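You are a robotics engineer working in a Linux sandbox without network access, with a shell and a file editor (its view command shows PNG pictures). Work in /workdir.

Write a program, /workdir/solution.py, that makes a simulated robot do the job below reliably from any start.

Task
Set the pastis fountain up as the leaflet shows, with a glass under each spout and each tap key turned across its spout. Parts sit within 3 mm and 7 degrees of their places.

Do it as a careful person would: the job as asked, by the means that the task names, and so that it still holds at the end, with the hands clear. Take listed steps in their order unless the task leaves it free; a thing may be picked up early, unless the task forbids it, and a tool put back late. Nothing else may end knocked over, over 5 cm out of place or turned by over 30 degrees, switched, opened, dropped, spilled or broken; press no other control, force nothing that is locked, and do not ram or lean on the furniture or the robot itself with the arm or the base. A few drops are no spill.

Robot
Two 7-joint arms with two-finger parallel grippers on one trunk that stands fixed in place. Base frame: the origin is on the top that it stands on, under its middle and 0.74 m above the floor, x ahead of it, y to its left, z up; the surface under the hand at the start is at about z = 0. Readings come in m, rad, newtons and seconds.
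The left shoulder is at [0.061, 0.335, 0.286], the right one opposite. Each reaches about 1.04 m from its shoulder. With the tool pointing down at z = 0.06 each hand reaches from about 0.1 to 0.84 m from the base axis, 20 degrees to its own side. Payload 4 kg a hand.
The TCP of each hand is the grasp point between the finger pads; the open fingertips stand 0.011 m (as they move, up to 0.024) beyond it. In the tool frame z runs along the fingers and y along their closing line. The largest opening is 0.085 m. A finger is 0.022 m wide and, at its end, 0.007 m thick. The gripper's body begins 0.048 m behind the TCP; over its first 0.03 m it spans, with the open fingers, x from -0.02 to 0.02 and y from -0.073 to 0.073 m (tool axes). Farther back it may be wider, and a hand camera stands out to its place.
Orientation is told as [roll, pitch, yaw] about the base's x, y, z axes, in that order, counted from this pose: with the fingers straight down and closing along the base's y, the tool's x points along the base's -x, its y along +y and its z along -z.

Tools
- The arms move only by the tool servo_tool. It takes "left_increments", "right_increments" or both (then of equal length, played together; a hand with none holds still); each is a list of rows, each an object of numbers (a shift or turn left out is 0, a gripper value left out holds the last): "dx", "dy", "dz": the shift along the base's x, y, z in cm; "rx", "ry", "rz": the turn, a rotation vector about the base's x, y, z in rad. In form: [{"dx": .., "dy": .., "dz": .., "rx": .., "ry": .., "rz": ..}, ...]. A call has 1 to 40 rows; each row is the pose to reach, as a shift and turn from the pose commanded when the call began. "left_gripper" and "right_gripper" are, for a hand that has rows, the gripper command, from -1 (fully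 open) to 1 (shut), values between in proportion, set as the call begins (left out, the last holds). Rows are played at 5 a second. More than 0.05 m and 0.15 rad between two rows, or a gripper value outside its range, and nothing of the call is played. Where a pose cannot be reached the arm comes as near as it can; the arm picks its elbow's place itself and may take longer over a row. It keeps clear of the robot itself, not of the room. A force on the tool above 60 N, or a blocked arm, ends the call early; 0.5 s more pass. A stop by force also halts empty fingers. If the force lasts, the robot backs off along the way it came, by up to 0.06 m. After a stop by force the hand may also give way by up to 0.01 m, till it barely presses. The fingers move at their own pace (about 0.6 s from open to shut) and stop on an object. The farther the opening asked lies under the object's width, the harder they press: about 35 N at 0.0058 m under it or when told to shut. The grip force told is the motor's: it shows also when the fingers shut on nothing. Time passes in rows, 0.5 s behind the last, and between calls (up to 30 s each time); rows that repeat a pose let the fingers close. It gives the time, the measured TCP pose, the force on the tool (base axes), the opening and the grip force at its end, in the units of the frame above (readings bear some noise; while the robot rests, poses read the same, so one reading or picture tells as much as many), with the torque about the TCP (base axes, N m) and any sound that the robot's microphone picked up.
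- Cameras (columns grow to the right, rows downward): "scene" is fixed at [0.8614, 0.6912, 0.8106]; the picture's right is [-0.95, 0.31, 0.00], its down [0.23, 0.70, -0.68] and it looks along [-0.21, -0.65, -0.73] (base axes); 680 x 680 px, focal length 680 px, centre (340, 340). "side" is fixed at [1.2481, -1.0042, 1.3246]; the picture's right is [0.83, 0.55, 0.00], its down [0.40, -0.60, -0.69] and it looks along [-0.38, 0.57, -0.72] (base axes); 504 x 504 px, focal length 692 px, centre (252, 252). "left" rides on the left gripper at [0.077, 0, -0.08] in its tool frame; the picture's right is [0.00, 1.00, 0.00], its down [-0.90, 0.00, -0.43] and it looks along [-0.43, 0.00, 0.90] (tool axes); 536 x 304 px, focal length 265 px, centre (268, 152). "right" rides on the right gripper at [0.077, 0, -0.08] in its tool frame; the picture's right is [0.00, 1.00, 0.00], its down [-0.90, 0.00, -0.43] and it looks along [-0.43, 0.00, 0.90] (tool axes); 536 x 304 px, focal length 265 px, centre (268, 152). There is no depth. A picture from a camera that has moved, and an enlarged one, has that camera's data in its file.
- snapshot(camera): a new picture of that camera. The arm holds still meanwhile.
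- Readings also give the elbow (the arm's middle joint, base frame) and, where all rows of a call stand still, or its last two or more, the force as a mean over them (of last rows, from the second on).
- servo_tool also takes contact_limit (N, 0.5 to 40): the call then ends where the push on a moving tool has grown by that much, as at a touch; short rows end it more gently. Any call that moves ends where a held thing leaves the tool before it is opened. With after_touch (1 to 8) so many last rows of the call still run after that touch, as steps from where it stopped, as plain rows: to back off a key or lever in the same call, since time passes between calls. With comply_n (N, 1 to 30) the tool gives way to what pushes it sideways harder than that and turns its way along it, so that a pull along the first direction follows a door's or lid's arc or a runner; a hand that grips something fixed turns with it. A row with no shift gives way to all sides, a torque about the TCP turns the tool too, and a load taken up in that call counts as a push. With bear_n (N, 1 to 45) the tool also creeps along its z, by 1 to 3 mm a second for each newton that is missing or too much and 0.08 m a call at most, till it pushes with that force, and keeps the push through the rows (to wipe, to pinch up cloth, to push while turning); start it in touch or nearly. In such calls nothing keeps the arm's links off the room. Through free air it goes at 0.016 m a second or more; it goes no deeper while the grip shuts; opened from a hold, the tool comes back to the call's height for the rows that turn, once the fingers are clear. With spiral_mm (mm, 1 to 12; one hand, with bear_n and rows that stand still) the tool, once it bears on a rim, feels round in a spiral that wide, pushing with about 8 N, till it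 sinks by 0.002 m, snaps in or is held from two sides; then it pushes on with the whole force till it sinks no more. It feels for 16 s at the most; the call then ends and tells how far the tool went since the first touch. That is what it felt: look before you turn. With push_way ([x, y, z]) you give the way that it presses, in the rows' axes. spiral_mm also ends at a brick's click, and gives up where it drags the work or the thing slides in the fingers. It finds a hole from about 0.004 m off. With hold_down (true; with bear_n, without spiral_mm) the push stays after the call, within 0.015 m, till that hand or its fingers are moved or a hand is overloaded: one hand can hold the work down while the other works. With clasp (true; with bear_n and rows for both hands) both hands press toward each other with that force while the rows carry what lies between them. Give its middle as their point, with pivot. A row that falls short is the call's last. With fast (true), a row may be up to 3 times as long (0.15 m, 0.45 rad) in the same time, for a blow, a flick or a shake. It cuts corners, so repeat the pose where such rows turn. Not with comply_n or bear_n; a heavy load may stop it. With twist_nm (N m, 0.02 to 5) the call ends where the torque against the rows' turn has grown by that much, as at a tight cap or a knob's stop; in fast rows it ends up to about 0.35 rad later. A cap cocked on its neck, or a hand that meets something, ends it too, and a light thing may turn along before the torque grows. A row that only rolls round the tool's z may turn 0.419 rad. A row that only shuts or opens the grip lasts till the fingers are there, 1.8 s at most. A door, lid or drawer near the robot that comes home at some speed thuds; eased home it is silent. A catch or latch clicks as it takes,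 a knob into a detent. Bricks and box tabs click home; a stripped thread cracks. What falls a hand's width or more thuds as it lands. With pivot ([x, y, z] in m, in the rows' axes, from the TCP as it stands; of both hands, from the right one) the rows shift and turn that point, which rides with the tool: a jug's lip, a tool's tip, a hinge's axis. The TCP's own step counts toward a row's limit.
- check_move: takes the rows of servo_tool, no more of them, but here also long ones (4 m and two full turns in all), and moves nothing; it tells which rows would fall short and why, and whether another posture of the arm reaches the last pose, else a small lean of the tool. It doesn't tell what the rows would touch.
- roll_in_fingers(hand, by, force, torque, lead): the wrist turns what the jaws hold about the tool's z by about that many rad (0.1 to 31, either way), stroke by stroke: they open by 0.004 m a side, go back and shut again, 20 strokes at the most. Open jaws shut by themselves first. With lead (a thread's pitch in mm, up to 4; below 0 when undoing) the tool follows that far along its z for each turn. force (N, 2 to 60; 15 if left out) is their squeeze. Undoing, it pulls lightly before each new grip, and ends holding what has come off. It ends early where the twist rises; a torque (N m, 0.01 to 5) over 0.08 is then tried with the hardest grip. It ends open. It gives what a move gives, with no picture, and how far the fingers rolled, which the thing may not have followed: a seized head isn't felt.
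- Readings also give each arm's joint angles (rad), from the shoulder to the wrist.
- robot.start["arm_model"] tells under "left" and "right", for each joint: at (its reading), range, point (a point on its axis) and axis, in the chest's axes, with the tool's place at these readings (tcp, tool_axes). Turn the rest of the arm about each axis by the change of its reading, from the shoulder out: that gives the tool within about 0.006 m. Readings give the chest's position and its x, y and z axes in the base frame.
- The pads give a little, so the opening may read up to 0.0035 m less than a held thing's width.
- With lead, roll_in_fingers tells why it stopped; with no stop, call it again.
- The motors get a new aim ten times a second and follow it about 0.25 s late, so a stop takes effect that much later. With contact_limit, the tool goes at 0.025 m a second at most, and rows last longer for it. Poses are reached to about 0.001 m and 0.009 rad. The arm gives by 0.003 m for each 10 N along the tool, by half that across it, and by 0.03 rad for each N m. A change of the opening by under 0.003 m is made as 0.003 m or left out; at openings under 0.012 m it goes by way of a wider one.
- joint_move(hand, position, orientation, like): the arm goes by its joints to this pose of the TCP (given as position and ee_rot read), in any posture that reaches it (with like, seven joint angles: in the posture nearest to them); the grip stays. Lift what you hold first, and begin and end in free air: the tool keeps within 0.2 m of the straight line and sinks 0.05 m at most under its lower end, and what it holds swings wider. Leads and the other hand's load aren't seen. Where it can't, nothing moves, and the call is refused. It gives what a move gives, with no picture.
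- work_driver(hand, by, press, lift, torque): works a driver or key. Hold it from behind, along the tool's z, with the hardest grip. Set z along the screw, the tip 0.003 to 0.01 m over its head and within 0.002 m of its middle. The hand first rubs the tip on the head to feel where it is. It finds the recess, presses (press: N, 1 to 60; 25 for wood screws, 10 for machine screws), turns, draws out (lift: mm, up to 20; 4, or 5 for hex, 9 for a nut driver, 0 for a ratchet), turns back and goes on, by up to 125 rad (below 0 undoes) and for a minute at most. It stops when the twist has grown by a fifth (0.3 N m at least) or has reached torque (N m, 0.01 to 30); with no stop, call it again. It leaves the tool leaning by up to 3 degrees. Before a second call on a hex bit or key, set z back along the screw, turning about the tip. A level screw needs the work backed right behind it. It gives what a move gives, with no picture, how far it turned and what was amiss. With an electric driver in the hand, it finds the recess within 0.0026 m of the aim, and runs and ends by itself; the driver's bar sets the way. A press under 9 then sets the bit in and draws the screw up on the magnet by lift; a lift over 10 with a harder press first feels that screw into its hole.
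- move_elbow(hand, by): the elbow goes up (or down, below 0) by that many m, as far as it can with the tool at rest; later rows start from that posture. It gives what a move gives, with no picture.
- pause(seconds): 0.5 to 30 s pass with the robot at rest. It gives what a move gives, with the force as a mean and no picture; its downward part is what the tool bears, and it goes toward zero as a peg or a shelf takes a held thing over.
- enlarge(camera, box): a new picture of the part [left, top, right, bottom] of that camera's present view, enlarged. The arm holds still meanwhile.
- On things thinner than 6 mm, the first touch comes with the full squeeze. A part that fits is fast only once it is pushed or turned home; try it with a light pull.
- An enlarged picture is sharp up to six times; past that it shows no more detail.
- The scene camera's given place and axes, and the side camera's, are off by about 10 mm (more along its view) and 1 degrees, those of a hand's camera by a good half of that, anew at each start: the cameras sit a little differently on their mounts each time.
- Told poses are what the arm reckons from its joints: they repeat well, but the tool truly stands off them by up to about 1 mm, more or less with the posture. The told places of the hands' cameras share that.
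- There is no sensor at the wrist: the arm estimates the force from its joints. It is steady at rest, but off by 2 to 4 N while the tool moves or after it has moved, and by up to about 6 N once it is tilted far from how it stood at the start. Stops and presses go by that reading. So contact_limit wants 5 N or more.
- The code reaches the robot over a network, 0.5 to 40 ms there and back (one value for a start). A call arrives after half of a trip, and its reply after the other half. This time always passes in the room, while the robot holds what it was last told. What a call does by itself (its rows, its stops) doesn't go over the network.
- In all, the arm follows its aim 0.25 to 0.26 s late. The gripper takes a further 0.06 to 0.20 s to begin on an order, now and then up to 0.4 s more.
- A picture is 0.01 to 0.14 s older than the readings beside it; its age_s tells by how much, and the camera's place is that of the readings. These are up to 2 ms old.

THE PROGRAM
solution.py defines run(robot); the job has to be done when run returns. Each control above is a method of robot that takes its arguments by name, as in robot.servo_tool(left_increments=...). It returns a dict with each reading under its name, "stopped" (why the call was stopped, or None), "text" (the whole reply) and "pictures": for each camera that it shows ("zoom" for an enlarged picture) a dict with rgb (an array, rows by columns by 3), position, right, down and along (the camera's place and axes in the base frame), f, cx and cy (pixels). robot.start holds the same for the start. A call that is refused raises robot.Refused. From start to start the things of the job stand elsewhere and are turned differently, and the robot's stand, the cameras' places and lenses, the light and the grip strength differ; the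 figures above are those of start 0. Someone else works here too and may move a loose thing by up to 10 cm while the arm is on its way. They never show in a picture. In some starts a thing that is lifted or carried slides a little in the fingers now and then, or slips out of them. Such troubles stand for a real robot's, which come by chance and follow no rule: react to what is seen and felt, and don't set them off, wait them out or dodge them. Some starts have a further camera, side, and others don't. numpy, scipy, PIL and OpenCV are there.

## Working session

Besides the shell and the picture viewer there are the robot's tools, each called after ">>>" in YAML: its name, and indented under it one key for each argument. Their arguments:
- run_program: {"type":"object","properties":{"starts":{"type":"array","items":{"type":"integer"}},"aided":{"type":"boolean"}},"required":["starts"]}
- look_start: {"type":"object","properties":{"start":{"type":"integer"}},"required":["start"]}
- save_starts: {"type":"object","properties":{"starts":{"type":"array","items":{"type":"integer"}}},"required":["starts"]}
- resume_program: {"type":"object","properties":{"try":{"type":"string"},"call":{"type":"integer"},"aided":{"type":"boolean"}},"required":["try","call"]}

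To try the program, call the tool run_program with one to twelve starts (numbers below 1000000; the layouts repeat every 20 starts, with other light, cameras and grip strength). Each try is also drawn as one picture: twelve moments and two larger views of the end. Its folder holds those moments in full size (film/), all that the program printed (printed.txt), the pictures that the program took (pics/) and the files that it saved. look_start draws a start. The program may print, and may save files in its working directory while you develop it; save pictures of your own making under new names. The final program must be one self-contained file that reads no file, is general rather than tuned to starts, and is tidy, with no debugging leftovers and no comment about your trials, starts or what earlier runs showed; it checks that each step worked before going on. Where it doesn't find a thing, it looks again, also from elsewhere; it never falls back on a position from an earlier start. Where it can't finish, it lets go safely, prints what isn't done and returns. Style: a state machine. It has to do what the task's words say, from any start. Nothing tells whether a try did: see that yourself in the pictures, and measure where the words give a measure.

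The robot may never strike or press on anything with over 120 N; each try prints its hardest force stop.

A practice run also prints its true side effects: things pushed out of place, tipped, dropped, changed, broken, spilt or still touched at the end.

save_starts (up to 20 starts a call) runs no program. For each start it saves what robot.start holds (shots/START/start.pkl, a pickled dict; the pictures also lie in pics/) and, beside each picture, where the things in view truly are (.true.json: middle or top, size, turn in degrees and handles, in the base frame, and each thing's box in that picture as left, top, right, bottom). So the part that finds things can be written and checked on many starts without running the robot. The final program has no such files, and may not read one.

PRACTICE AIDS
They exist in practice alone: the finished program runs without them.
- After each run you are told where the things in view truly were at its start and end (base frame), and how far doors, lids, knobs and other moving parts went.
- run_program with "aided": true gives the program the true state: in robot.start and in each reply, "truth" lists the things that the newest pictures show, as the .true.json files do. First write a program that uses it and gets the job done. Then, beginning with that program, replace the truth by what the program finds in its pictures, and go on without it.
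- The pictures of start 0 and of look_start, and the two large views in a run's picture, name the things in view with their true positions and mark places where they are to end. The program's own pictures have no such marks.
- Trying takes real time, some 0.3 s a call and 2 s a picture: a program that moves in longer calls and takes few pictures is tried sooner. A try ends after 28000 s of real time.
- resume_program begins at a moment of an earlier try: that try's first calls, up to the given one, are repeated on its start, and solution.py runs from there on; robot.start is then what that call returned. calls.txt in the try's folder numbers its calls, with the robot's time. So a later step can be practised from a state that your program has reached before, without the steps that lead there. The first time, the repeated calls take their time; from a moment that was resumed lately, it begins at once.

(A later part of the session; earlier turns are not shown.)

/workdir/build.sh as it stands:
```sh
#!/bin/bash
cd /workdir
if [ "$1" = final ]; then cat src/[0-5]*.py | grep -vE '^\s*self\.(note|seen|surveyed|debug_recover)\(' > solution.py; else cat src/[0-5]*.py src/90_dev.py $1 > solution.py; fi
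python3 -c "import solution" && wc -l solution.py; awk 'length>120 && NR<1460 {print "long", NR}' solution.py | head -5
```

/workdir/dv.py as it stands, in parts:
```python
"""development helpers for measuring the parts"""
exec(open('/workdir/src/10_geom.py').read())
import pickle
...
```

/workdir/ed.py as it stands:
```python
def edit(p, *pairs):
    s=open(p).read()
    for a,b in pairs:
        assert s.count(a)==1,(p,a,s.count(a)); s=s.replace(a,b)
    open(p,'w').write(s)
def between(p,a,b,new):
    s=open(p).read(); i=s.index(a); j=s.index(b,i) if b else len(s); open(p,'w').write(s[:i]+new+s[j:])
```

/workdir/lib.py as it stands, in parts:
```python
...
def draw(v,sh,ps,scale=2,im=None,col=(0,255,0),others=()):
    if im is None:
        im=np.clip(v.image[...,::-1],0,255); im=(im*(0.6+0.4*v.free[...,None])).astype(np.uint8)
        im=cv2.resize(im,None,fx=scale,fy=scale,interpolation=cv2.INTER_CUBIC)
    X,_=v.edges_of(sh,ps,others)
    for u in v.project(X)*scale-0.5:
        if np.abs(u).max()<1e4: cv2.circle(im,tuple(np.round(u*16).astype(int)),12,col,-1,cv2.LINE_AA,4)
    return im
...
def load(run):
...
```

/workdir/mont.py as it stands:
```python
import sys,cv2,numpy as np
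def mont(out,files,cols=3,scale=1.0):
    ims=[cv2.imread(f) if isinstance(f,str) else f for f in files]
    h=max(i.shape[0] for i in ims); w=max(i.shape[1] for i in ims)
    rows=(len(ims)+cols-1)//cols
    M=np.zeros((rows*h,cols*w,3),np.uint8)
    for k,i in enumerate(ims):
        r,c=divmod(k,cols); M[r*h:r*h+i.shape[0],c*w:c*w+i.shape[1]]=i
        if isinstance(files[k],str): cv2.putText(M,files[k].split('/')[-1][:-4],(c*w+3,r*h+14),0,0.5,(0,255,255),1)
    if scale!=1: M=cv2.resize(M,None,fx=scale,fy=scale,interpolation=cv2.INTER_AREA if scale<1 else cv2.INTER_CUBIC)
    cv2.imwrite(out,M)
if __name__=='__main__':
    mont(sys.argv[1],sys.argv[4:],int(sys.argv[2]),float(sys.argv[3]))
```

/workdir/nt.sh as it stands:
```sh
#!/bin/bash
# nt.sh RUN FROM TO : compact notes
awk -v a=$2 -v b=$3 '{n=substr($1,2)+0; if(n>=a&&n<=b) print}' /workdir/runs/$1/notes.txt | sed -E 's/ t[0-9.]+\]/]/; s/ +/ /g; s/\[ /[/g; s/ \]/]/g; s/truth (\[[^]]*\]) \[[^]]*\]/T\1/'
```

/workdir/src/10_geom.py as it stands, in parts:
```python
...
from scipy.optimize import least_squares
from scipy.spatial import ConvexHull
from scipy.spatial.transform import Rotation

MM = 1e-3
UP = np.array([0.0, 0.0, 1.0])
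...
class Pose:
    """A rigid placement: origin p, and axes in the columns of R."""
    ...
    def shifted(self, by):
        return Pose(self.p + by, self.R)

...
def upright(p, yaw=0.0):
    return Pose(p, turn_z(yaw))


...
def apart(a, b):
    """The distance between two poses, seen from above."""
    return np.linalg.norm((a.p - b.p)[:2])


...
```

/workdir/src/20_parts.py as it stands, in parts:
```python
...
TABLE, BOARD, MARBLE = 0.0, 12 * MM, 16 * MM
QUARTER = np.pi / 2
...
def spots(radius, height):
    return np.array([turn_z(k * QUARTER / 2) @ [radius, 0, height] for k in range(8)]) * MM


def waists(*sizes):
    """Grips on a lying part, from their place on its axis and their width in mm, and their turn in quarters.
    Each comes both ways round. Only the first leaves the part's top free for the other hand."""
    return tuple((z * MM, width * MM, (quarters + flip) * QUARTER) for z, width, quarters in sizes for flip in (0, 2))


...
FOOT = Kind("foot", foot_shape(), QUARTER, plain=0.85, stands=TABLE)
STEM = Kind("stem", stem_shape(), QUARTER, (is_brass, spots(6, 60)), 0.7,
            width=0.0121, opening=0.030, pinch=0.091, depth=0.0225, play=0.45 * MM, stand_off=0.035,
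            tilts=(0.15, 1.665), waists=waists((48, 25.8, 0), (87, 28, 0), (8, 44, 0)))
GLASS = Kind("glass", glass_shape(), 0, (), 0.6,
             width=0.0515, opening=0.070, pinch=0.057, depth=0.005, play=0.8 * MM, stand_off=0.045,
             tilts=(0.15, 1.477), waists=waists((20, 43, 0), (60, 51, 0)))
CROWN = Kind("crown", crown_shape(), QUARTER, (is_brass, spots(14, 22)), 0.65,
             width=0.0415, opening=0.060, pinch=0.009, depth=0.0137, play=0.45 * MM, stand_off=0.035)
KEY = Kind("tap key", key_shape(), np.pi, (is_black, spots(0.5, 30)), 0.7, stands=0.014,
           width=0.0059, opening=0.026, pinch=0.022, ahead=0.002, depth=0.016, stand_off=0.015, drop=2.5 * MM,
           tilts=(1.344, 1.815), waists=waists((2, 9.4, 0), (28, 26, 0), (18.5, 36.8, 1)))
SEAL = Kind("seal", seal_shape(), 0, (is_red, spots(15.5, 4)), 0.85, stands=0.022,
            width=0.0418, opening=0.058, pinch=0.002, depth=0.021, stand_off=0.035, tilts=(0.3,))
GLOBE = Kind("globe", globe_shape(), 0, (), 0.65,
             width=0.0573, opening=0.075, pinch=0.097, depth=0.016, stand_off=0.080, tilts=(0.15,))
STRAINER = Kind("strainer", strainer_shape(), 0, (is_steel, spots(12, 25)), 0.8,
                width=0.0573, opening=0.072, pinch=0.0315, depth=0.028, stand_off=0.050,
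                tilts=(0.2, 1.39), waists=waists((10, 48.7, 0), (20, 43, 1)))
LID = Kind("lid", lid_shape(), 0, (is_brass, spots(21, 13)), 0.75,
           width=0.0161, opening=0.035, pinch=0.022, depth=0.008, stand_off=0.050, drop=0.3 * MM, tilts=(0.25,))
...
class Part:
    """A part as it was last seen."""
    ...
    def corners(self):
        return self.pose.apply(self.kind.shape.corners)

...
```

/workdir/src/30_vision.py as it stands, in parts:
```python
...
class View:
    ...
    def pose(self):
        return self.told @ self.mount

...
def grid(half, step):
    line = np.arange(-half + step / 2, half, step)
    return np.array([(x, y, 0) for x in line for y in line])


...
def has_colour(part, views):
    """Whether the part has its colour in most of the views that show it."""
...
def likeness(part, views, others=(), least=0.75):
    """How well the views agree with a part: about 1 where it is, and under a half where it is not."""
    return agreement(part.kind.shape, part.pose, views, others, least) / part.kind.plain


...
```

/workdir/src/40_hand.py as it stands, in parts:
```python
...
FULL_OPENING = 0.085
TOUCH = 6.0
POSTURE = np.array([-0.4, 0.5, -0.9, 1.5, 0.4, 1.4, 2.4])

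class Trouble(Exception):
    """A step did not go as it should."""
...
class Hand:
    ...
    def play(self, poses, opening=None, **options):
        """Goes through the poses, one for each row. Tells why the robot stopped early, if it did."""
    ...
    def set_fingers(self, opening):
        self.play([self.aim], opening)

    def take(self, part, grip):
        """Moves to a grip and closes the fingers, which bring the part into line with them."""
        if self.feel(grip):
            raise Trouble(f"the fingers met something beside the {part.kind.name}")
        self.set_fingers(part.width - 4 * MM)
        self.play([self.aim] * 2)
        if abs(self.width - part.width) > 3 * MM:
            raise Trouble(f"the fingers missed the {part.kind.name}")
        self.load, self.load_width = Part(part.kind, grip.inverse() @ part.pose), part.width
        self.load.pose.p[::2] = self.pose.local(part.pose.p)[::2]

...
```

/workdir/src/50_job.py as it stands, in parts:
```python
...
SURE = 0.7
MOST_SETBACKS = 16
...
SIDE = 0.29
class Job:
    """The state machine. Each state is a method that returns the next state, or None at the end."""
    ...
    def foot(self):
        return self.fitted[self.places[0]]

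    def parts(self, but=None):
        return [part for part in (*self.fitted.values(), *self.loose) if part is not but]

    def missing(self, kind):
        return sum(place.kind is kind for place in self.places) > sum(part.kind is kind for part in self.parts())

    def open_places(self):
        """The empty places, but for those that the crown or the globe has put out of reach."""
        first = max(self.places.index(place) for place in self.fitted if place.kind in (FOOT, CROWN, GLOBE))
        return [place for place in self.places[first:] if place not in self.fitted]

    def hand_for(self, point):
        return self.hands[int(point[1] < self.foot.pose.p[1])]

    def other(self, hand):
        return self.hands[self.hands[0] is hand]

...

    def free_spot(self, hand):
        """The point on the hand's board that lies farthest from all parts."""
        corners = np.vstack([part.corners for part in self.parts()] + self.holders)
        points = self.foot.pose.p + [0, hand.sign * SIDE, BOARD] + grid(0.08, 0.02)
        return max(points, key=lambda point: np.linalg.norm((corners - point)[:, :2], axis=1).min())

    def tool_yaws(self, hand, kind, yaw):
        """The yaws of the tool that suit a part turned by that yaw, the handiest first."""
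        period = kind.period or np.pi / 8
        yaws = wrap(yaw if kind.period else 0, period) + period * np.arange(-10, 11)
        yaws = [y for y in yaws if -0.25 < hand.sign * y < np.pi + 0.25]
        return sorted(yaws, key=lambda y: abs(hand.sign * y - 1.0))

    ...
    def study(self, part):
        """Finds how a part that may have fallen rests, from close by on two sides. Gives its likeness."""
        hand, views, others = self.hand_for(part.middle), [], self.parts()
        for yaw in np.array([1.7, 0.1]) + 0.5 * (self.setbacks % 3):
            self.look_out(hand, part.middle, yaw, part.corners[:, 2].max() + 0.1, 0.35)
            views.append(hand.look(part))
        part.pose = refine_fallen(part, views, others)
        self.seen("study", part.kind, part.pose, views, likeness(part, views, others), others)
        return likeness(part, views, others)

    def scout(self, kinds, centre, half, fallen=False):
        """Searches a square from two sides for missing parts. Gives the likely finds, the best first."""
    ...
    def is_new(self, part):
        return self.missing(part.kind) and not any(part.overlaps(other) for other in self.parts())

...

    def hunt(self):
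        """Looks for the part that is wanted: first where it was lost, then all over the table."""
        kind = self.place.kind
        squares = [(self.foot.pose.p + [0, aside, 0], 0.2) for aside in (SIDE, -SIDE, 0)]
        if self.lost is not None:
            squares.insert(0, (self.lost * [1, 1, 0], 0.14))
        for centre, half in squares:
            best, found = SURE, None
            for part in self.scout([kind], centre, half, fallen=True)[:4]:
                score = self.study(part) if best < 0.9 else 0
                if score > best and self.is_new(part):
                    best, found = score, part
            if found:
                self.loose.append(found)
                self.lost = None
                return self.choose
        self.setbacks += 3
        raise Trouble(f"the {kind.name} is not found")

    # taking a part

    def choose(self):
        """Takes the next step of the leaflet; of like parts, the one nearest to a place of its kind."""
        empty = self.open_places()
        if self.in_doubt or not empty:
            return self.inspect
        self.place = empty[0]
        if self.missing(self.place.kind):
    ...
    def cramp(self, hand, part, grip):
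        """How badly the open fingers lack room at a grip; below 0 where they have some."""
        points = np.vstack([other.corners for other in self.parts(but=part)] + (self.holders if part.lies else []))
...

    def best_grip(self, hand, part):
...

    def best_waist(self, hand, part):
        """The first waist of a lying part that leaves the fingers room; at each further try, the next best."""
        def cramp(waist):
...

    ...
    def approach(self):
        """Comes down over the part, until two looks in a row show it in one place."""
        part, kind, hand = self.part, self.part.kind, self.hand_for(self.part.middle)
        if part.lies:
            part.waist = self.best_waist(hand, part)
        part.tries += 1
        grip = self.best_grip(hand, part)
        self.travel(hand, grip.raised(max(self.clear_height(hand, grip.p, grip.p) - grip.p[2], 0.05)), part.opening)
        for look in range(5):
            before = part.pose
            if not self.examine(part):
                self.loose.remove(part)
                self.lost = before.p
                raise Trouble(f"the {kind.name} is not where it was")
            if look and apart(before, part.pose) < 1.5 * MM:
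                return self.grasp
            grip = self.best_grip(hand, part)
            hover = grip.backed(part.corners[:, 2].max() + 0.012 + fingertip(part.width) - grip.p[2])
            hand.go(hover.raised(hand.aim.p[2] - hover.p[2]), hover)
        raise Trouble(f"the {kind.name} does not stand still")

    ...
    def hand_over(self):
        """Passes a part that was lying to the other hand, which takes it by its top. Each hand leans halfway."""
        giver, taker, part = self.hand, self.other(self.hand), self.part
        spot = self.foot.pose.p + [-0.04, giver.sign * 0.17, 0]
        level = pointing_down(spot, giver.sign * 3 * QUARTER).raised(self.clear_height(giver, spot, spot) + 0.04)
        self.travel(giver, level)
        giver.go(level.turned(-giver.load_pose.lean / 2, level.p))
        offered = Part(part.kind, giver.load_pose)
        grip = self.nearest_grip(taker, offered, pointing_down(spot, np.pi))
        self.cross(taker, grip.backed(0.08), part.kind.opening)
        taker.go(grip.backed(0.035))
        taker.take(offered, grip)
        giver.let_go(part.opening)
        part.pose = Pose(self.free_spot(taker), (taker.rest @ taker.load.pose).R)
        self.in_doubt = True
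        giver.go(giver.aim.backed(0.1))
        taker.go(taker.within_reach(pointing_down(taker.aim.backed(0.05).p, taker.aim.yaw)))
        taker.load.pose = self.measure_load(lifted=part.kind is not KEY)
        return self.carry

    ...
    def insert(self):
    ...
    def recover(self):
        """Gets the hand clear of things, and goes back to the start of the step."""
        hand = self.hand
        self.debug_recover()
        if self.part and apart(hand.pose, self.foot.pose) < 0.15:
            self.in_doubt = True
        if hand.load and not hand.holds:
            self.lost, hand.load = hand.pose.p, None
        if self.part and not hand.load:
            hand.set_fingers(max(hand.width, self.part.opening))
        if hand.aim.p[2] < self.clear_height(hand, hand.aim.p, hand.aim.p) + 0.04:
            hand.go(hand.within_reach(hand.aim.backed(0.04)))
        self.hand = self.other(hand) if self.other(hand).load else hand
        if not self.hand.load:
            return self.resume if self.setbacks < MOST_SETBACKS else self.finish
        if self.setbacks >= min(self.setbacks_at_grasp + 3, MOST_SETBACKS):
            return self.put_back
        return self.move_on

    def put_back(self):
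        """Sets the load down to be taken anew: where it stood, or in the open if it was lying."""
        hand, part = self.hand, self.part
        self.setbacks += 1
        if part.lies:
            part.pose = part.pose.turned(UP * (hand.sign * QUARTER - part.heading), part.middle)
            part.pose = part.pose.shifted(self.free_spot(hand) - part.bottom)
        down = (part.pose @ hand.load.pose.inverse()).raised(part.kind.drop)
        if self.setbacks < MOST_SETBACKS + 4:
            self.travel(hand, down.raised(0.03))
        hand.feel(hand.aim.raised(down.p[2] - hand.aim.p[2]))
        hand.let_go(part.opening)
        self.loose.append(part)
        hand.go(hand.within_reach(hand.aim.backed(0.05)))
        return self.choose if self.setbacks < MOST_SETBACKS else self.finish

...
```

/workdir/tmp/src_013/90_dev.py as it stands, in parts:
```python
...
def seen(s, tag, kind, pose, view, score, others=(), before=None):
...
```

```bash
cd /workdir && cat > tmp/sq2.py <<'E'
import pickle
for d,a,b in (('013_start30',74,89),('013_start30',190,196),('013_start30',239,250),('010_start28',97,106),('010_start28',185,194),('014_start32',51,56),('014_start32',74,84)):
    T=pickle.load(open('runs/'+d+'/trace.pkl','rb')); o=[]
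    for n,name,r in T:
        if a<=n<=b and 'left_width' in r:
            s=min(('left','right'),key=lambda s:r[s+'_width']); o.append(f"{n}:{r[s+'_width']*1000:.1f}/{r[s+'_grasp_force']:.0f}")
    print(d,*o)
E
python3 tmp/sq2.py; cat runs/013_start30/printed.txt | head -20;  cat runs/010_start28/printed.txt | head
```

```text
013_start30 74:69.6/0 75:51.1/6 76:51.1/6 78:51.1/6 79:51.1/6 80:51.1/6 81:51.1/6 82:51.1/6 83:51.1/6 85:51.1/6 87:51.1/6 89:51.1/6
013_start30 190:26.2/0 191:5.9/11 192:5.9/11 194:5.9/10 195:5.9/10 196:5.9/10
013_start30 239:25.9/0 240:5.9/8 241:5.9/7 243:5.9/7 244:5.9/7 246:5.9/8 248:5.9/8 250:5.9/7
010_start28 97:49.9/5 98:49.9/5 99:49.9/5 101:49.9/5 103:49.9/5 105:49.9/5
010_start28 185:6.0/7 186:6.0/8 187:6.0/8 189:6.0/8 191:6.0/8 193:6.0/8
014_start32 51:30.0/0 52:12.0/8 53:12.0/8 55:12.0/8 56:12.0/8
014_start32 74:30.5/0 75:12.0/6 76:12.0/6 78:12.0/6 79:12.0/6 81:12.0/6 83:12.0/6
   |57| right hand out of reach, approached as far as the arm can: row 11 (row 11: joint 4 at its end (1 is at the shoulder); short by 0.018 m and 0.0 rad)
carry: the right hand did not get there: out of reach
   at call 57
   |81| the right wrist leant on something, up to 39 N
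   |81| hardest press of base, trunk or arm so far: 36 N
   |81| stops so far: 1
   |81| stopped in row 19 (right hand): the arm was blocked (hand on something outside); the commanded pose is now the measured one
carry: the right hand did not get there: stopped in row 19 (right hand): the arm was blocked (hand on something outside); the commanded pose is now the measured one
   at call 81
   |82| the right wrist leant on something, up to 20 N
   |82| hardest press of base, trunk or arm so far: 36 N
   |82| stops so far: 1
   |83| hardest press of base, trunk or arm so far: 36 N
   |83| stops so far: 1
   |85| hardest press of base, trunk or arm so far: 36 N
   |85| stops so far: 1
   |87| hardest press of base, trunk or arm so far: 36 N
   |87| stops so far: 1
   |89| hardest press of base, trunk or arm so far: 36 N
   |89| stops so far: 1
line_up: the glass slid in the fingers
   at call 106
The fountain is set up.
```

```bash
cd /workdir && cp -r src tmp/src_018 && python3 - <<'E'
from ed import *
edit('src/20_parts.py',("width=0.0418, opening=0.058, pinch=0.002, depth=0.021, stand_off=0.035, tilts=(0.3,))",
 "width=0.0408, opening=0.058, pinch=-0.002, depth=0.021, stand_off=0.035, drop=2.5 * MM, tilts=(0.3,))"))
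edit('src/40_hand.py',("TOUCH = 6.0\n","TOUCH, FIRM = 6.0, 12.0\n"),
("""        self.set_fingers(part.width - 4 * MM)
        self.play([self.aim] * 2)
        if abs(self.width - part.width) > 3 * MM:
            raise Trouble(f"the fingers missed the {part.kind.name}")
""","""        for under in (4 * MM, 8 * MM):
            self.set_fingers(part.width - under)
            self.play([self.aim] * 2)
            if abs(self.width - part.width) > 3 * MM:
                raise Trouble(f"the fingers missed the {part.kind.name}")
            if self.squeeze > FIRM:
                break
"""))
edit('src/10_geom.py',("from scipy.spatial import ConvexHull\n","from scipy.spatial import ConvexHull, KDTree\n"))
between('src/50_job.py',"    def free_spot(self, hand):","    def tool_yaws(",'''    def free_pose(self, hand, part):
        """Where a part can be set down on a hand's board: far from all else and, if it lies,
        with room for the fingers both where they hold it and at its first waist."""
        def crowding(part):
            gap = things.query(part.corners[::5, :2])[0].min()
            laid = [Part(part.kind, part.pose, waist) for waist in (part.waist, part.kind.waists[0])]
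            return max(-gap / 2, *(self.cramp(hand, each, self.best_grip(hand, each)) for each in laid))

        things = KDTree(np.vstack([other.corners for other in self.parts()] + self.holders)[:, :2])
        points = self.foot.pose.p + [0, hand.sign * SIDE, BOARD] + grid(0.08, 0.02)
        points = points[np.argsort(-things.query(points[:, :2])[0])[:12]]
        if not part.lies:
            return Pose(points[0], part.pose.R)
        turned = [Part(part.kind, upright([0, 0, 0], k * QUARTER / 2 - part.heading) @ part.pose) for k in range(8)]
        return min((Part(part.kind, each.pose.shifted(point - each.bottom), part.waist)
                    for point in points for each in turned), key=crowding).pose

''')
edit('src/50_job.py',
("        part.pose = Pose(self.free_spot(taker), (taker.rest @ taker.load.pose).R)\n",
 "        part.pose = self.free_pose(taker, Part(part.kind, taker.rest @ taker.load.pose))\n"),
("""            part.pose = part.pose.turned(UP * (hand.sign * QUARTER - part.heading), part.middle)
            part.pose = part.pose.shifted(self.free_spot(hand) - part.bottom)
""","""            part.pose = self.free_pose(hand, part)
"""),
("""        self.seen("study", part.kind, part.pose, views, likeness(part, views, others), others)
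        return likeness(part, views, others)
""","""        self.seen("study", part.kind, part.pose, views, likeness(part, views, others), others)
        return likeness(part, views, others) * has_colour(part, views)
"""))
between('src/50_job.py',"    def hunt(self):","    # taking a part",'''    def find_on_seat(self, kind):
        """The part, if it was lost over a place of its kind and has dropped into it."""
        for seat in (self.seat(place) for place in self.open_places() if place.kind is kind):
            part = Part(kind, seat)
            if self.lost and apart(self.lost, seat) < 0.05 and self.study(part) > SURE:
                return part
        return None

    def find_on_table(self, kind):
        """The part, sought first where it was lost and then all over the table."""
        squares = [(self.foot.pose.p + [0, aside, 0], 0.2) for aside in (SIDE, -SIDE, 0)]
        if self.lost:
            squares.insert(0, (self.lost.p * [1, 1, 0], 0.14))
        best, found = SURE, None
        for centre, half in squares:
            for part in self.scout([kind], centre, half, fallen=True)[:4] if not found else ():
                score = self.study(part) if best < 0.9 else 0
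                if score > best and self.is_new(part):
                    best, found = score, part
        return found

    def hunt(self):
        """Looks for the part that is wanted next and is missing."""
        kind = self.place.kind
        part = self.find_on_seat(kind) or self.find_on_table(kind)
        if not part:
            self.setbacks += 3
            raise Trouble(f"the {kind.name} is not found")
        self.loose.append(part)
        self.lost = None
        return self.choose

''')
edit('src/50_job.py',("self.lost = before.p\n","self.lost = before\n"),("self.lost, hand.load = hand.pose.p, None","self.lost, hand.load = hand.pose, None"))
E
./build.sh; cat tmp/dry.py | head -40
```

```text
1550 solution.py
import sys; sys.path.insert(0,'/workdir')
from lib import *
class R: start=pickle.load(open('/workdir/shots/0/start.pkl','rb'))
j=Job(R()); j.fitted[j.places[0]]=Part(FOOT,upright([0.58,0.04,0])); j.loose=[Part(GLOBE,upright([0.5,0.29,BOARD]))]
j.holders=[np.array([0.65,0.38,0])+spots(12,30)]
for kind in (KEY,STEM,GLASS,STRAINER):
    for pose in resting_poses(kind,True,0.0025)[-40::13]:
        p=Part(kind,pose.shifted([0.66,0.36,0])); h=j.hand_for(p.middle)
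        if p.lies:
            p.waist=j.best_waist(h,p); g=j.best_grip(h,p); print(kind.name,round(p.heading,1),np.round(p.waist,3),round(j.cramp(h,p,g),3),p.waist is kind.waists[0])
print(j.free_spot(h))
```

```bash
cd /workdir && cat > tmp/dry2.py <<'E'
import sys; sys.path.insert(0,'/workdir')
from lib import *
class R: start=pickle.load(open('/workdir/shots/3/start.pkl','rb'))
L=[l for l in load('018_start43') if l['tag']=='examine' and l['kind'] is KEY and l['pose'].tilt>1]
l=L[2]; j=Job(R())
for o in l['others']:
    if o.kind is FOOT: j.fitted[j.places[0]]=o
    else: j.loose.append(o)
j.holders=[np.array(p+(0,))+spots(12,30) for p in ((0.654,0.44),(0.607,-0.318),(0.547,-0.318),(0.624,0.381),(0.477,-0.308))]
p=Part(KEY,l['pose']); h=j.hand_for(p.middle)
for w in KEY.waists[1:]:
    p.waist=w; t=time.time(); q=Part(KEY,j.free_pose(h,p)); q.waist=j.best_waist(h,q)
    print(h.side,p.middle,round(p.heading,1),'->',q.bottom,round(q.heading,1),q.waist is KEY.waists[0],round(j.cramp(h,q,j.best_grip(h,q)),3),round(time.time()-t,1))
print(j.free_pose(h,Part(KEY,upright([0,0,0],1))).p)
E
python3 tmp/dry2.py
cat > tmp/93_seat.py <<'E'

# dev: lets parts fall just over their places, to practise the recovery
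BUDGET = 1500; MOST_SETBACKS = 30
_insert = Job.insert
DROPS = {STEM: 1, GLASS: 1, CROWN: 1, KEY: 1, SEAL: 1, GLOBE: 1, STRAINER: 1, LID: 1}
def insert(s):
    kind = s.hand.load.kind
    if DROPS.get(kind):
        DROPS[kind] -= 1
        print('DROP', kind.name, s.robot.n)
        s.hand.set_fingers(kind.opening)
    return _insert(s)
insert.__name__ = 'insert'
Job.insert = insert
E
./build.sh tmp/93_seat.py
```

```text
left [0.5455 0.4052 0.0194] 1.6 -> [0.5656 0.4037 0.012 ] 3.1 True -0.012 0.4
left [0.5455 0.4052 0.0194] 1.6 -> [0.5456 0.4037 0.012 ] -2.4 True -0.012 0.4
left [0.5455 0.4052 0.0194] 1.6 -> [0.5656 0.4037 0.012 ] -1.6 True -0.012 0.4
left [0.5455 0.4052 0.0194] 1.6 -> [0.5656 0.4037 0.012 ] 3.1 True -0.012 0.4
left [0.5455 0.4052 0.0194] 1.6 -> [0.5656 0.4037 0.012 ] -2.4 True -0.012 0.4
[0.5456 0.4037 0.012 ]
1564 solution.py
```

>>> run_program:
  starts: [43]
  aided: true

```text
start 43: the program ran to its end; ended at 1287 s after 806 calls; force stops 0; side effects: none; picture: runs/021_start43/film.png
truly, at the start (base frame, m): fountain foot middle [0.577, 0.043, 0.021], turned 86.0 degrees; fountain stem middle [0.69, -0.145, 0.063], turned 90.0 degrees; pastis glass middle [0.444, 0.436, 0.049], turned 90.0 degrees; pastis glass middle [0.69, -0.323, 0.049], turned 90.0 degrees; pastis glass middle [0.69, -0.233, 0.049], turned 90.0 degrees; pastis glass middle [0.534, 0.436, 0.049], turned 90.0 degrees; tap crown middle [0.547, -0.183, 0.035], turned 90.0 degrees; tap key middle [0.654, 0.44, 0.033], turned 90.0 degrees; tap key middle [0.607, -0.318, 0.033], turned 90.0 degrees; tap key middle [0.547, -0.318, 0.033], turned 90.0 degrees; tap key middle [0.624, 0.381, 0.033], turned 90.0 degrees; red seal middle [0.477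, -0.308, 0.025], turned 90.0 degrees; glass globe middle [0.469, 0.301, 0.067], turned 90.0 degrees; ice strainer middle [0.58, 0.266, 0.033], turned 90.0 degrees; fountain lid middle [0.659, 0.309, 0.03], turned 90.0 degrees; fountain leaflet middle [0.294, -0.144, 0.133], turned 98.0 degrees
truly, at the end (base frame, m): fountain foot middle [0.577, 0.043, 0.021], turned 86.0 degrees; fountain stem middle [0.577, 0.043, 0.071], turned 86.0 degrees; pastis glass middle [0.637, 0.095, 0.053], turned 89.0 degrees; pastis glass middle [0.517, -0.009, 0.053], turned 90.0 degrees; pastis glass middle [0.63, -0.017, 0.053], turned 92.0 degrees; pastis glass middle [0.524, 0.103, 0.053], turned 112.0 degrees; tap crown middle [0.577, 0.043, 0.131], turned 87.0 degrees; tap key middle [0.537, 0.088, 0.135], turned 41.0 degrees; tap key middle [0.618, -0.002, 0.135], turned 41.0 degrees; tap key middle [0.532, 0.003, 0.135], turned 132.0 degrees; tap key middle [0.622, 0.083, 0.135], turned 131.0 degrees; red seal middle [0.578, 0.044, 0.148], turned 86.0 degrees; glass globe middle [0.469, 0.301, 0.067], turned 90.0 degrees; ice strainer middle [0.58, 0.266, 0.033], turned 90.0 degrees; fountain lid middle [0.659, 0.309, 0.03], turned 90.0 degrees; dark fountain parts board middle [0.549, 0.346, 0.015], turned 90.0 degrees
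far as the arm can: row 1 (row 1: joint 6 at its end (1 is at the shoulder); short by 0.025 m and 0.0 rad)
approach: the right hand did not get there: out of reach
   at call 625
   |643| right hand out of reach, approached as far as the arm can: row 1 (row 1: joint 6 at its end (1 is at the shoulder); short by 0.022 m and 0.017 rad)
approach: the right hand did not get there: out of reach
   at call 643
   |661| right hand out of reach, approached as far as the arm can: row 1 (row 1: joint 6 at its end (1 is at the shoulder); short by 0.026 m and 0.0 rad)
approach: the right hand did not get there: out of reach
   at call 661
   |678| right hand out of reach, approached as far as the arm can: row 20 (row 20: joint 6 at its end (1 is at the shoulder); short by 0.025 m and 0.0 rad)
approach: the right hand did not get there: out of reach
   at call 678
   |696| right hand out of reach, approached as far as the arm can: row 1 (row 1: joint 6 at its end (1 is at the shoulder); short by 0.022 m and 0.017 rad)
approach: the right hand did not get there: out of reach
   at call 696
   |714| right hand out of reach, approached as far as the arm can: row 1 (row 1: joint 6 at its end (1 is at the shoulder); short by 0.025 m and 0.0 rad)
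approach: the right hand did not get there: out of reach
   at call 714
   |732| right hand out of reach, approached as far as the arm can: row 1 (row 1: joint 6 at its end (1 is at the shoulder); short by 0.022 m and 0.017 rad)
approach: the right hand did not get there: out of reach
   at call 732
   |750| right hand out of reach, approached as far as the arm can: row 1 (row 1: joint 6 at its end (1 is at the shoulder); short by 0.022 m and 0.017 rad)
approach: the right hand did not get there: out of reach
   at call 750
   |768| right hand out of reach, approached as far as the arm can: row 1 (row 1: joint 6 at its end (1 is at the shoulder); short by 0.026 m and 0.0 rad)
approach: the right hand did not get there: out of reach
   at call 768
   |785| right hand out of reach, approached as far as the arm can: row 20 (row 20: joint 6 at its end (1 is at the shoulder); short by 0.023 m and 0.017 rad)
approach: the right hand did not get there: out of reach
   at call 785
   |803| right hand out of reach, approached as far as the arm can: row 1 (row 1: joint 6 at its end (1 is at the shoulder); short by 0.025 m and 0.0 rad)
approach: the right hand did not get there: out of reach
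   at call 803
Not done: seal, globe, strainer, lid
```

```bash
cd /workdir && grep -v '|\|at call' runs/021_start43/printed.txt | head -30; grep -n "DROP" runs/021_start43/printed.txt | tail -1; ./nt.sh 021_start43 480 626 | cut -c1-200
```

```text
DROP stem 67
insert: the stem has left the fingers
DROP glass 110
insert: the glass has left the fingers
approach: the crown is not where it was
DROP crown 231
insert: the crown has left the fingers
DROP tap key 291
insert: the tap key has left the fingers
DROP seal 405
insert: the seal has left the fingers
hunt: the seal is not found
approach: the right hand did not get there: out of reach
approach: the right hand did not get there: out of reach
approach: the right hand did not get there: out of reach
approach: the right hand did not get there: out of reach
approach: the right hand did not get there: out of reach
approach: the right hand did not get there: out of reach
approach: the right hand did not get there: out of reach
approach: the right hand did not get there: out of reach
approach: the right hand did not get there: out of reach
approach: the right hand did not get there: out of reach
approach: the right hand did not get there: out of reach
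approach: the right hand did not get there: out of reach
approach: the right hand did not get there: out of reach
approach: the right hand did not get there: out of reach
approach: the right hand did not get there: out of reach
approach: the right hand did not get there: out of reach
approach: the right hand did not get there: out of reach
approach: the right hand did not get there: out of reach
15:DROP seal 405
[480] check tap key 1.21 [0.5301 0.0045 0.1158] -47.9 t0.9 moved [-0.13 1.07 -0.] [0.8 -0.4 0.5] T[0.532, 0.003, 0.135] 132.0 0 err [-2.1 1.2 -0.7]
[481] check tap key 1.15 [0.616 -0.0019 0.1159] 40.7 t0.8 moved [1.05 -0.3 0.01] [-0.3 -0.7 -0.9] T[0.618, -0.002, 0.135] 41.0 0 err [-2.3 0.2 -0.7]
[483] recover at [0.5382 0.0154 0.2118] 0.058 0.1
[488] check glass 1.23 [0.5231 0.1036 0.0168] 85.9 t0.2 moved [-0.13 -0.71 0.8] [-0.1 0.1 -0.] T[0.524, 0.103, 0.053] 112.0 0 err [-0.8 0.6 0.8]
[489] check glass 1.17 [0.6361 0.0959 0.0162] 85.9 t0.2 moved [0.04 -0.42 0.25] [-0.2 0. 0.] T[0.637, 0.095, 0.053] 89.0 0 err [-0.8 1. 0.2]
[490] check crown 1.06 [0.5764 0.0439 0.1082] 86.6 t0.1 moved [1.28 0.44 0.18] [-0. 0.1 0.7] T[0.577, 0.043, 0.131] 87.0 0 err [-0.6 0.9 0.2]
[491] check tap key 1.26 [0.5365 0.0873 0.1158] -138.6 t1.5 moved [-0.09 -1.24 -0.01] [-1.3 -0.7 -0.2] T[0.537, 0.088, 0.135] 41.0 0 err [-0.7 -0.3 -0.7]
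[492] check tap key 1.15 [0.6211 0.0831 0.1158] 130.9 t0.8 moved [-0.2 -0.5 0.] [-0.8 0.1 -0.7] T[0.622, 0.083, 0.135] 131.0 0 err [-0.8 0.4 -0.7]
[495] check glass 1.24 [0.5137 -0.0094 0.0165] 86.1 t0.3 moved [-1.52 -0.87 0.51] [0.1 0.3 0.2] T[0.517, -0.009, 0.053] 90.0 0 err [-3.1 -0.5 0.5]
[496] check glass 1.23 [0.6268 -0.017 0.0162] 86.1 t0.1 moved [-1.33 -0.44 0.21] [0.1 0.1 0.2] T[0.63, -0.017, 0.053] 92.0 0 err [-3.2 -0.1 0.2]
[497] check crown 1.05 [0.5748 0.0433 0.1082] 86.7 t0.3 moved [-0.34 -0.14 0.21] [0. 0.3 0.7] T[0.577, 0.043, 0.131] 87.0 0 err [-2.1 0.3 0.2]
[498] check tap key 1.21 [0.53 0.0046 0.1159] -47.8 t1.0 moved [-0.06 1.02 -0.] [0.9 -0.3 0.6] T[0.532, 0.003, 0.135] 132.0 0 err [-2.1 1.3 -0.7]
[499] check tap key 1.18 [0.6158 -0.0019 0.1159] 40.7 t0.7 moved [1.04 -0.51 0.01] [-0.4 -0.5 -0.9] T[0.618, -0.002, 0.135] 41.0 0 err [-2.3 0.2 -0.7]
[501] recover at [0.5352 0.0139 0.2113] 0.058 0.1
[506] check glass 1.25 [0.5232 0.1036 0.0164] 85.9 t0.2 moved [-0.07 -0.71 0.43] [-0.1 0.2 -0.] T[0.524, 0.103, 0.053] 112.0 0 err [-0.7 0.6 0.4]
[507] check glass 1.18 [0.6362 0.0958 0.0159] 85.9 t0.2 moved [0.12 -0.5 -0.08] [-0.2 0. 0.] T[0.637, 0.095, 0.053] 89.0 0 err [-0.8 0.9 -0.1]
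[508] check crown 1.07 [0.5764 0.0439 0.1078] 86.6 t0.1 moved [1.29 0.43 -0.15] [0. 0.1 0.7] T[0.577, 0.043, 0.131] 87.0 0 err [-0.6 0.8 -0.2]
[509] check tap key 1.25 [0.5365 0.0874 0.1158] -138.6 t1.5 moved [-0.05 -1.28 -0.01] [-1.3 -0.7 -0.2] T[0.537, 0.088, 0.135] 41.0 0 err [-0.7 -0.2 -0.7]
[510] check tap key 1.14 [0.621 0.0831 0.1159] 130.9 t0.8 moved [-0.31 -0.58 -0.] [-0.8 0.1 -0.7] T[0.622, 0.083, 0.135] 131.0 0 err [-1. 0.4 -0.7]
[513] check glass 1.26 [0.5139 -0.0094 0.0165] 86.1 t0.3 moved [-1.39 -0.82 0.53] [0.1 0.3 0.2] T[0.517, -0.009, 0.053] 90.0 0 err [-2.9 -0.4 0.5]
[514] check glass 1.25 [0.627 -0.0171 0.0159] 86.1 t0.1 moved [-1.15 -0.54 -0.03] [0.1 0.1 0.2] T[0.63, -0.017, 0.053] 92.0 0 err [-3. -0.2 -0.1]
[515] check crown 1.03 [0.5749 0.0432 0.1081] 86.7 t0.3 moved [-0.21 -0.27 0.08] [0. 0.3 0.7] T[0.577, 0.043, 0.131] 87.0 0 err [-2. 0.2 0.1]
[516] check tap key 1.19 [0.5301 0.0044 0.1159] -47.8 t0.9 moved [-0.04 1.01 -0.] [0.8 -0.5 0.6] T[0.532, 0.003, 0.135] 132.0 0 err [-2. 1.2 -0.7]
[517] check tap key 1.16 [0.616 -0.002 0.1159] 40.7 t0.8 moved [1.1 -0.35 0.01] [-0.4 -0.7 -0.9] T[0.618, -0.002, 0.135] 41.0 0 err [-2.3 0.2 -0.7]
[519] recover at [0.5367 0.0154 0.2108] 0.058 0.0
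[524] check glass 1.23 [0.5229 0.1037 0.0162] 85.9 t0.2 moved [-0.33 -0.61 0.22] [-0. 0.2 -0.] T[0.524, 0.103, 0.053] 112.0 0 err [-1. 0.7 0.2]
[525] check glass 1.2 [0.6361 0.0959 0.0157] 85.9 t0.2 moved [-0.05 -0.36 -0.26] [-0.2 0. 0.] T[0.637, 0.095, 0.053] 89.0 0 err [-0.9 1.1 -0.3]
[526] check crown 1.06 [0.5763 0.044 0.1077] 86.6 t0.2 moved [1.14 0.6 -0.24] [0. 0.2 0.7] T[0.577, 0.043, 0.131] 87.0 0 err [-0.7 1. -0.3]
[527] check tap key 1.23 [0.5364 0.0876 0.1158] -138.6 t1.4 moved [0. -1.26 -0.01] [-1.3 -0.7 -0.2] T[0.537, 0.088, 0.135] 41.0 0 err [-0.8 0. -0.7]
[528] check tap key 1.16 [0.6208 0.0835 0.1159] 130.9 t0.7 moved [-0.3 -0.43 -0.] [-0.7 0.1 -0.7] T[0.622, 0.083, 0.135] 131.0 0 err [-1.2 0.7 -0.7]
[531] check glass 1.22 [0.5137 -0.0091 0.0165] 86.1 t0.4 moved [-1.53 -0.53 0.56] [0.1 0.3 0.2] T[0.517, -0.009, 0.053] 90.0 0 err [-3.1 -0.2 0.5]
[532] check glass 1.27 [0.6267 -0.0168 0.0161] 86.1 t0.2 moved [-1.43 -0.27 0.17] [0.1 0.1 0.2] T[0.63, -0.017, 0.053] 92.0 0 err [-3.2 0.1 0.1]
[533] check crown 1.04 [0.5747 0.0434 0.1081] 86.7 t0.3 moved [-0.38 -0.03 0.11] [0. 0.3 0.7] T[0.577, 0.043, 0.131] 87.0 0 err [-2.2 0.4 0.1]
[534] check tap key 1.23 [0.53 0.0047 0.1159] -47.8 t0.9 moved [-0.03 1.02 -0.] [0.8 -0.4 0.6] T[0.532, 0.003, 0.135] 132.0 0 err [-2.2 1.4 -0.7]
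[535] check tap key 1.19 [0.6158 -0.0017 0.1159] 40.7 t0.7 moved [1.07 -0.35 0.01] [-0.4 -0.6 -0.9] T[0.618, -0.002, 0.135] 41.0 0 err [-2.4 0.4 -0.7]
[537] recover at [0.5383 0.0154 0.2118] 0.058 0.1
[542] check glass 1.23 [0.523 0.104 0.0162] 85.9 t0.2 moved [-0.28 -0.24 0.28] [-0. 0.2 -0.] T[0.524, 0.103, 0.053] 112.0 0 err [-0.9 1.1 0.2]
[543] check glass 1.18 [0.6361 0.0963 0.0158] 85.9 t0.2 moved [-0.03 0.06 -0.12] [-0.2 0.1 0.] T[0.637, 0.095, 0.053] 89.0 0 err [-0.9 1.5 -0.2]
[544] check crown 1.05 [0.5763 0.0444 0.1078] 86.6 t0.2 moved [1.22 0.96 -0.22] [0. 0.2 0.7] T[0.577, 0.043, 0.131] 87.0 0 err [-0.6 1.4 -0.2]
[545] check tap key 1.26 [0.5365 0.0879 0.1159] -138.6 t1.5 moved [0. -1.33 -0.01] [-1.4 -0.7 -0.2] T[0.537, 0.088, 0.135] 41.0 0 err [-0.8 0.4 -0.7]
[546] check tap key 1.14 [0.6209 0.0838 0.1159] 130.9 t0.7 moved [-0.3 -0.5 -0.] [-0.7 0.1 -0.8] T[0.622, 0.083, 0.135] 131.0 0 err [-1.1 1. -0.7]
[549] check glass 1.23 [0.5139 -0.0096 0.0163] 86.1 t0.3 moved [-1.38 -1.06 0.39] [0. 0.3 0.2] T[0.517, -0.009, 0.053] 90.0 0 err [-2.9 -0.7 0.3]
[550] check glass 1.26 [0.627 -0.0174 0.0162] 86.1 t0.1 moved [-1.14 -0.79 0.25] [0.1 0.1 0.2] T[0.63, -0.017, 0.053] 92.0 0 err [-3. -0.4 0.2]
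[551] check crown 1.03 [0.5749 0.0429 0.1082] 86.7 t0.3 moved [-0.2 -0.5 0.17] [-0. 0.3 0.7] T[0.577, 0.043, 0.131] 87.0 0 err [-2. -0.1 0.2]
[552] check tap key 1.22 [0.5302 0.0043 0.1159] -47.8 t0.9 moved [-0.01 1.05 0.] [0.7 -0.4 0.6] T[0.532, 0.003, 0.135] 132.0 0 err [-1.9 1. -0.7]
[553] check tap key 1.17 [0.6161 -0.0021 0.1159] 40.6 t0.8 moved [1.16 -0.28 0.01] [-0.4 -0.6 -1.] T[0.618, -0.002, 0.135] 41.0 0 err [-2.1 0.1 -0.7]
[554] recover at [0.535 0.014 0.2105] 0.058 0.0
[559] check glass 1.22 [0.523 0.1041 0.0164] 85.9 t0.2 moved [-0.28 -0.21 0.44] [-0. 0.2 -0.] T[0.524, 0.103, 0.053] 112.0 0 err [-0.9 1.1 0.4]
[560] check glass 1.19 [0.636 0.0964 0.0159] 85.9 t0.2 moved [-0.06 0.12 -0.04] [-0.2 0.1 0.] T[0.637, 0.095, 0.053] 89.0 0 err [-0.9 1.5 -0.1]
[561] check crown 1.05 [0.5764 0.0444 0.1077] 86.6 t0.2 moved [1.33 0.96 -0.27] [-0. 0.2 0.7] T[0.577, 0.043, 0.131] 87.0 0 err [-0.5 1.4 -0.3]
[562] check tap key 1.26 [0.5365 0.088 0.1159] -138.6 t1.5 moved [-0.12 -1.3 -0.01] [-1.3 -0.7 -0.3] T[0.537, 0.088, 0.135] 41.0 0 err [-0.8 0.4 -0.7]
[563] check tap key 1.16 [0.6209 0.0838 0.1159] 130.9 t0.7 moved [-0.39 -0.5 0.] [-0.7 0.1 -0.8] T[0.622, 0.083, 0.135] 131.0 0 err [-1.1 1.1 -0.7]
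[566] check glass 1.23 [0.5139 -0.0093 0.0166] 86.1 t0.3 moved [-1.34 -0.69 0.69] [0.1 0.3 0.2] T[0.517, -0.009, 0.053] 90.0 0 err [-2.9 -0.3 0.6]
[567] check glass 1.26 [0.6271 -0.0169 0.0161] 86.1 t0.1 moved [-1.05 -0.32 0.11] [0.1 0. 0.2] T[0.63, -0.017, 0.053] 92.0 0 err [-2.9 0. 0.1]
[568] check crown 1.02 [0.5748 0.0433 0.1082] 86.7 t0.3 moved [-0.29 -0.07 0.23] [0. 0.3 0.7] T[0.577, 0.043, 0.131] 87.0 0 err [-2.1 0.3 0.2]
[569] check tap key 1.24 [0.5302 0.0047 0.1159] -47.8 t0.9 moved [0.06 1.06 -0.] [0.8 -0.5 0.6] T[0.532, 0.003, 0.135] 132.0 0 err [-2. 1.5 -0.7]
[570] check tap key 1.16 [0.616 -0.0017 0.1159] 40.6 t0.7 moved [1.17 -0.37 0.01] [-0.5 -0.6 -1.] T[0.618, -0.002, 0.135] 41.0 0 err [-2.2 0.4 -0.7]
[572] recover at [0.5373 0.0157 0.2124] 0.058 0.1
[577] check glass 1.24 [0.5231 0.104 0.0162] 85.9 t0.2 moved [-0.15 -0.33 0.28] [-0.1 0.2 -0.] T[0.524, 0.103, 0.053] 112.0 0 err [-0.8 1. 0.2]
[578] check glass 1.2 [0.6361 0.0962 0.0159] 85.9 t0.2 moved [0.04 -0.03 -0.04] [-0.2 0.1 0.] T[0.637, 0.095, 0.053] 89.0 0 err [-0.8 1.4 -0.1]
[579] check crown 1.07 [0.576 0.0439 0.1079] 86.5 t0.2 moved [0.92 0.52 -0.08] [0. 0.2 0.6] T[0.577, 0.043, 0.131] 87.0 0 err [-0.9 0.9 -0.1]
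[580] check tap key 1.26 [0.5364 0.0877 0.1159] -138.6 t1.4 moved [0.11 -1.14 -0.01] [-1.3 -0.6 -0.1] T[0.537, 0.088, 0.135] 41.0 0 err [-0.8 0.1 -0.7]
[581] check tap key 1.16 [0.6209 0.0835 0.1159] 130.9 t0.7 moved [-0.1 -0.21 0.] [-0.7 0.2 -0.7] T[0.622, 0.083, 0.135] 131.0 0 err [-1. 0.7 -0.7]
[584] check glass 1.25 [0.5139 -0.0092 0.0168] 86.1 t0.3 moved [-1.39 -0.6 0.8] [0.1 0.3 0.2] T[0.517, -0.009, 0.053] 90.0 0 err [-2.9 -0.2 0.8]
[585] check glass 1.27 [0.6269 -0.0169 0.0162] 86.1 t0.1 moved [-1.15 -0.3 0.29] [0.1 0.1 0.2] T[0.63, -0.017, 0.053] 92.0 0 err [-3. 0.1 0.2]
[586] check crown 1.04 [0.5746 0.043 0.1081] 86.7 t0.3 moved [-0.48 -0.38 0.07] [-0. 0.3 0.7] T[0.577, 0.043, 0.131] 87.0 0 err [-2.3 0. 0.1]
[587] check tap key 1.21 [0.5299 0.0043 0.1159] -47.8 t0.9 moved [-0.05 1.04 -0.] [0.8 -0.4 0.6] T[0.532, 0.003, 0.135] 132.0 0 err [-2.3 1.1 -0.7]
[588] check tap key 1.16 [0.6156 -0.0021 0.1159] 40.7 t0.7 moved [1.02 -0.35 0.01] [-0.3 -0.6 -0.9] T[0.618, -0.002, 0.135] 41.0 0 err [-2.6 0.1 -0.7]
[589] recover at [0.5375 0.0149 0.2108] 0.058 0.1
[594] check glass 1.22 [0.5231 0.104 0.0164] 85.9 t0.2 moved [-0.14 -0.3 0.41] [-0.1 0.2 -0.] T[0.524, 0.103, 0.053] 112.0 0 err [-0.8 1. 0.4]
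[595] check glass 1.2 [0.6361 0.0963 0.0159] 85.9 t0.2 moved [-0.04 0. -0.05] [-0.2 0.1 0.] T[0.637, 0.095, 0.053] 89.0 0 err [-0.9 1.4 -0.1]
[596] check crown 1.05 [0.5764 0.0444 0.1079] 86.6 t0.2 moved [1.25 0.97 -0.09] [0. 0.2 0.7] T[0.577, 0.043, 0.131] 87.0 0 err [-0.6 1.4 -0.1]
[597] check tap key 1.28 [0.5365 0.0879 0.1159] -138.6 t1.5 moved [-0.06 -1.35 -0.] [-1.3 -0.7 -0.2] T[0.537, 0.088, 0.135] 41.0 0 err [-0.8 0.3 -0.7]
[598] check tap key 1.12 [0.621 0.0837 0.1159] 130.9 t0.8 moved [-0.27 -0.59 0.] [-0.8 0.1 -0.7] T[0.622, 0.083, 0.135] 131.0 0 err [-1. 0.9 -0.7]
[601] check glass 1.27 [0.5134 -0.0093 0.0167] 86.1 t0.3 moved [-1.89 -0.69 0.72] [0.1 0.3 0.2] T[0.517, -0.009, 0.053] 90.0 0 err [-3.4 -0.3 0.7]
[602] check glass 1.25 [0.6264 -0.017 0.0162] 86.1 t0.1 moved [-1.66 -0.42 0.29] [0.1 0.1 0.2] T[0.63, -0.017, 0.053] 92.0 0 err [-3.5 -0. 0.2]
[603] check crown 1.0 [0.5745 0.0434 0.1082] 86.7 t0.3 moved [-0.64 -0.07 0.22] [0. 0.3 0.8] T[0.577, 0.043, 0.131] 87.0 0 err [-2.4 0.3 0.2]
[604] check tap key 1.22 [0.5298 0.0047 0.1159] -47.8 t0.9 moved [0. 1.07 -0.] [0.8 -0.5 0.6] T[0.532, 0.003, 0.135] 132.0 0 err [-2.4 1.5 -0.7]
[605] check tap key 1.18 [0.6156 -0.0017 0.1159] 40.7 t0.7 moved [1.08 -0.38 0.01] [-0.4 -0.5 -1.] T[0.618, -0.002, 0.135] 41.0 0 err [-2.6 0.4 -0.7]
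[607] recover at [0.5384 0.0157 0.213] 0.058 0.1
[612] check glass 1.2 [0.5231 0.104 0.0164] 85.9 t0.2 moved [-0.14 -0.3 0.45] [-0.1 0.2 -0.] T[0.524, 0.103, 0.053] 112.0 0 err [-0.8 1. 0.4]
[613] check glass 1.19 [0.6361 0.0961 0.0159] 85.9 t0.2 moved [-0.01 -0.16 -0.02] [-0.2 0. -0.] T[0.637, 0.095, 0.053] 89.0 0 err [-0.9 1.3 -0.1]
[614] check crown 1.06 [0.5764 0.0442 0.1079] 86.6 t0.2 moved [1.28 0.75 -0.04] [0. 0.2 0.7] T[0.577, 0.043, 0.131] 87.0 0 err [-0.5 1.2 -0.1]
[615] check tap key 1.26 [0.5365 0.0877 0.1159] -138.6 t1.5 moved [-0.11 -1.3 -0.01] [-1.3 -0.7 -0.3] T[0.537, 0.088, 0.135] 41.0 0 err [-0.8 0.1 -0.7]
[616] check tap key 1.17 [0.6209 0.0835 0.1159] 131.0 t0.7 moved [-0.41 -0.49 0.] [-0.7 0.2 -0.6] T[0.622, 0.083, 0.135] 131.0 0 err [-1.1 0.8 -0.7]
[619] check glass 1.25 [0.5139 -0.0093 0.0164] 86.1 t0.3 moved [-1.39 -0.77 0.43] [0.1 0.3 0.2] T[0.517, -0.009, 0.053] 90.0 0 err [-2.9 -0.4 0.4]
[620] check glass 1.26 [0.6269 -0.0172 0.0162] 86.1 t0.1 moved [-1.25 -0.65 0.24] [0.1 0.1 0.2] T[0.63, -0.017, 0.053] 92.0 0 err [-3.1 -0.3 0.2]
[621] check crown 1.04 [0.5749 0.0432 0.1079] 86.7 t0.3 moved [-0.21 -0.23 -0.05] [-0. 0.3 0.7] T[0.577, 0.043, 0.131] 87.0 0 err [-2. 0.2 -0.1]
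[622] check tap key 1.22 [0.5301 0.0045 0.1159] -47.8 t0.9 moved [-0.01 1.07 -0.] [0.9 -0.4 0.6] T[0.532, 0.003, 0.135] 132.0 0 err [-2. 1.2 -0.7]
[623] check tap key 1.15 [0.6158 -0.002 0.1159] 40.6 t0.7 moved [0.98 -0.32 0.01] [-0.4 -0.6 -1.] T[0.618, -0.002, 0.135] 41.0 0 err [-2.4 0.2 -0.7]
[625] recover at [0.5355 0.0143 0.2112] 0.058 0.1
```

```bash
cd /workdir && ./nt.sh 021_start43 400 470 | grep -v "check" | cut -c1-170; python3 - <<'E'
from lib import *
L=[l for l in load('021_start43') if l.get('kind') is SEAL and l['tag'] in('study','examine') and l['call']>405]
ims=[]
for l in (L[0],L[-1]):
    for v in l['views']: ims.append(draw(v,SEAL.shape,l['pose'],1,others=l['others']))
mont('tmp/m.png',ims[:4],2,0.9)
E
```

```text
[401] sight crown 1.12 [0.5752 0.043 0.1078] 86.7 t0.0 moved [-1.05 -1.38 -0.01] [-0. 0. 0.1] T[0.577, 0.043, 0.131] 87.0 0 err [-1.8 0. -0.2]
[403] load seal 0.95 [0.5743 0.043 0.17] 0.1 t1.1 moved [-0.34 0.32 0.61] [-0.2 1.2 0.] T[0.576, 0.043, 0.173] 90.0 2 err [-1.7 0. -0.5]
[405] load seal 0.86 [0.5748 0.0431 0.1563] 0.0 t0.9 moved [-0.19 0.29 0.42] [0.1 0.5 0.] T[0.577, 0.043, 0.159] 90.0 1 err [-2.2 0.1 -0.2]
[406] recover at [0.5753 0.0427 0.1754] 0.058 0.0
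[426] study seal 0.53 [0.5757 0.043 0.1333] 86.9 t7.2 T[0.578, 0.044, 0.148] 86.0 26 err [-2.6 -0.9 -12.2]
[445] recover at [0.5728 0.0046 0.3003] 0.0852 0.0
[464] study seal 0.86 [0.5749 0.0427 0.1432] 84.9 t20.6 T[0.578, 0.044, 0.148] 86.0 26 err [-2.4 -0.8 -2.5]
[465] recover at [0.5329 0.0123 0.2124] 0.058 0.0
```

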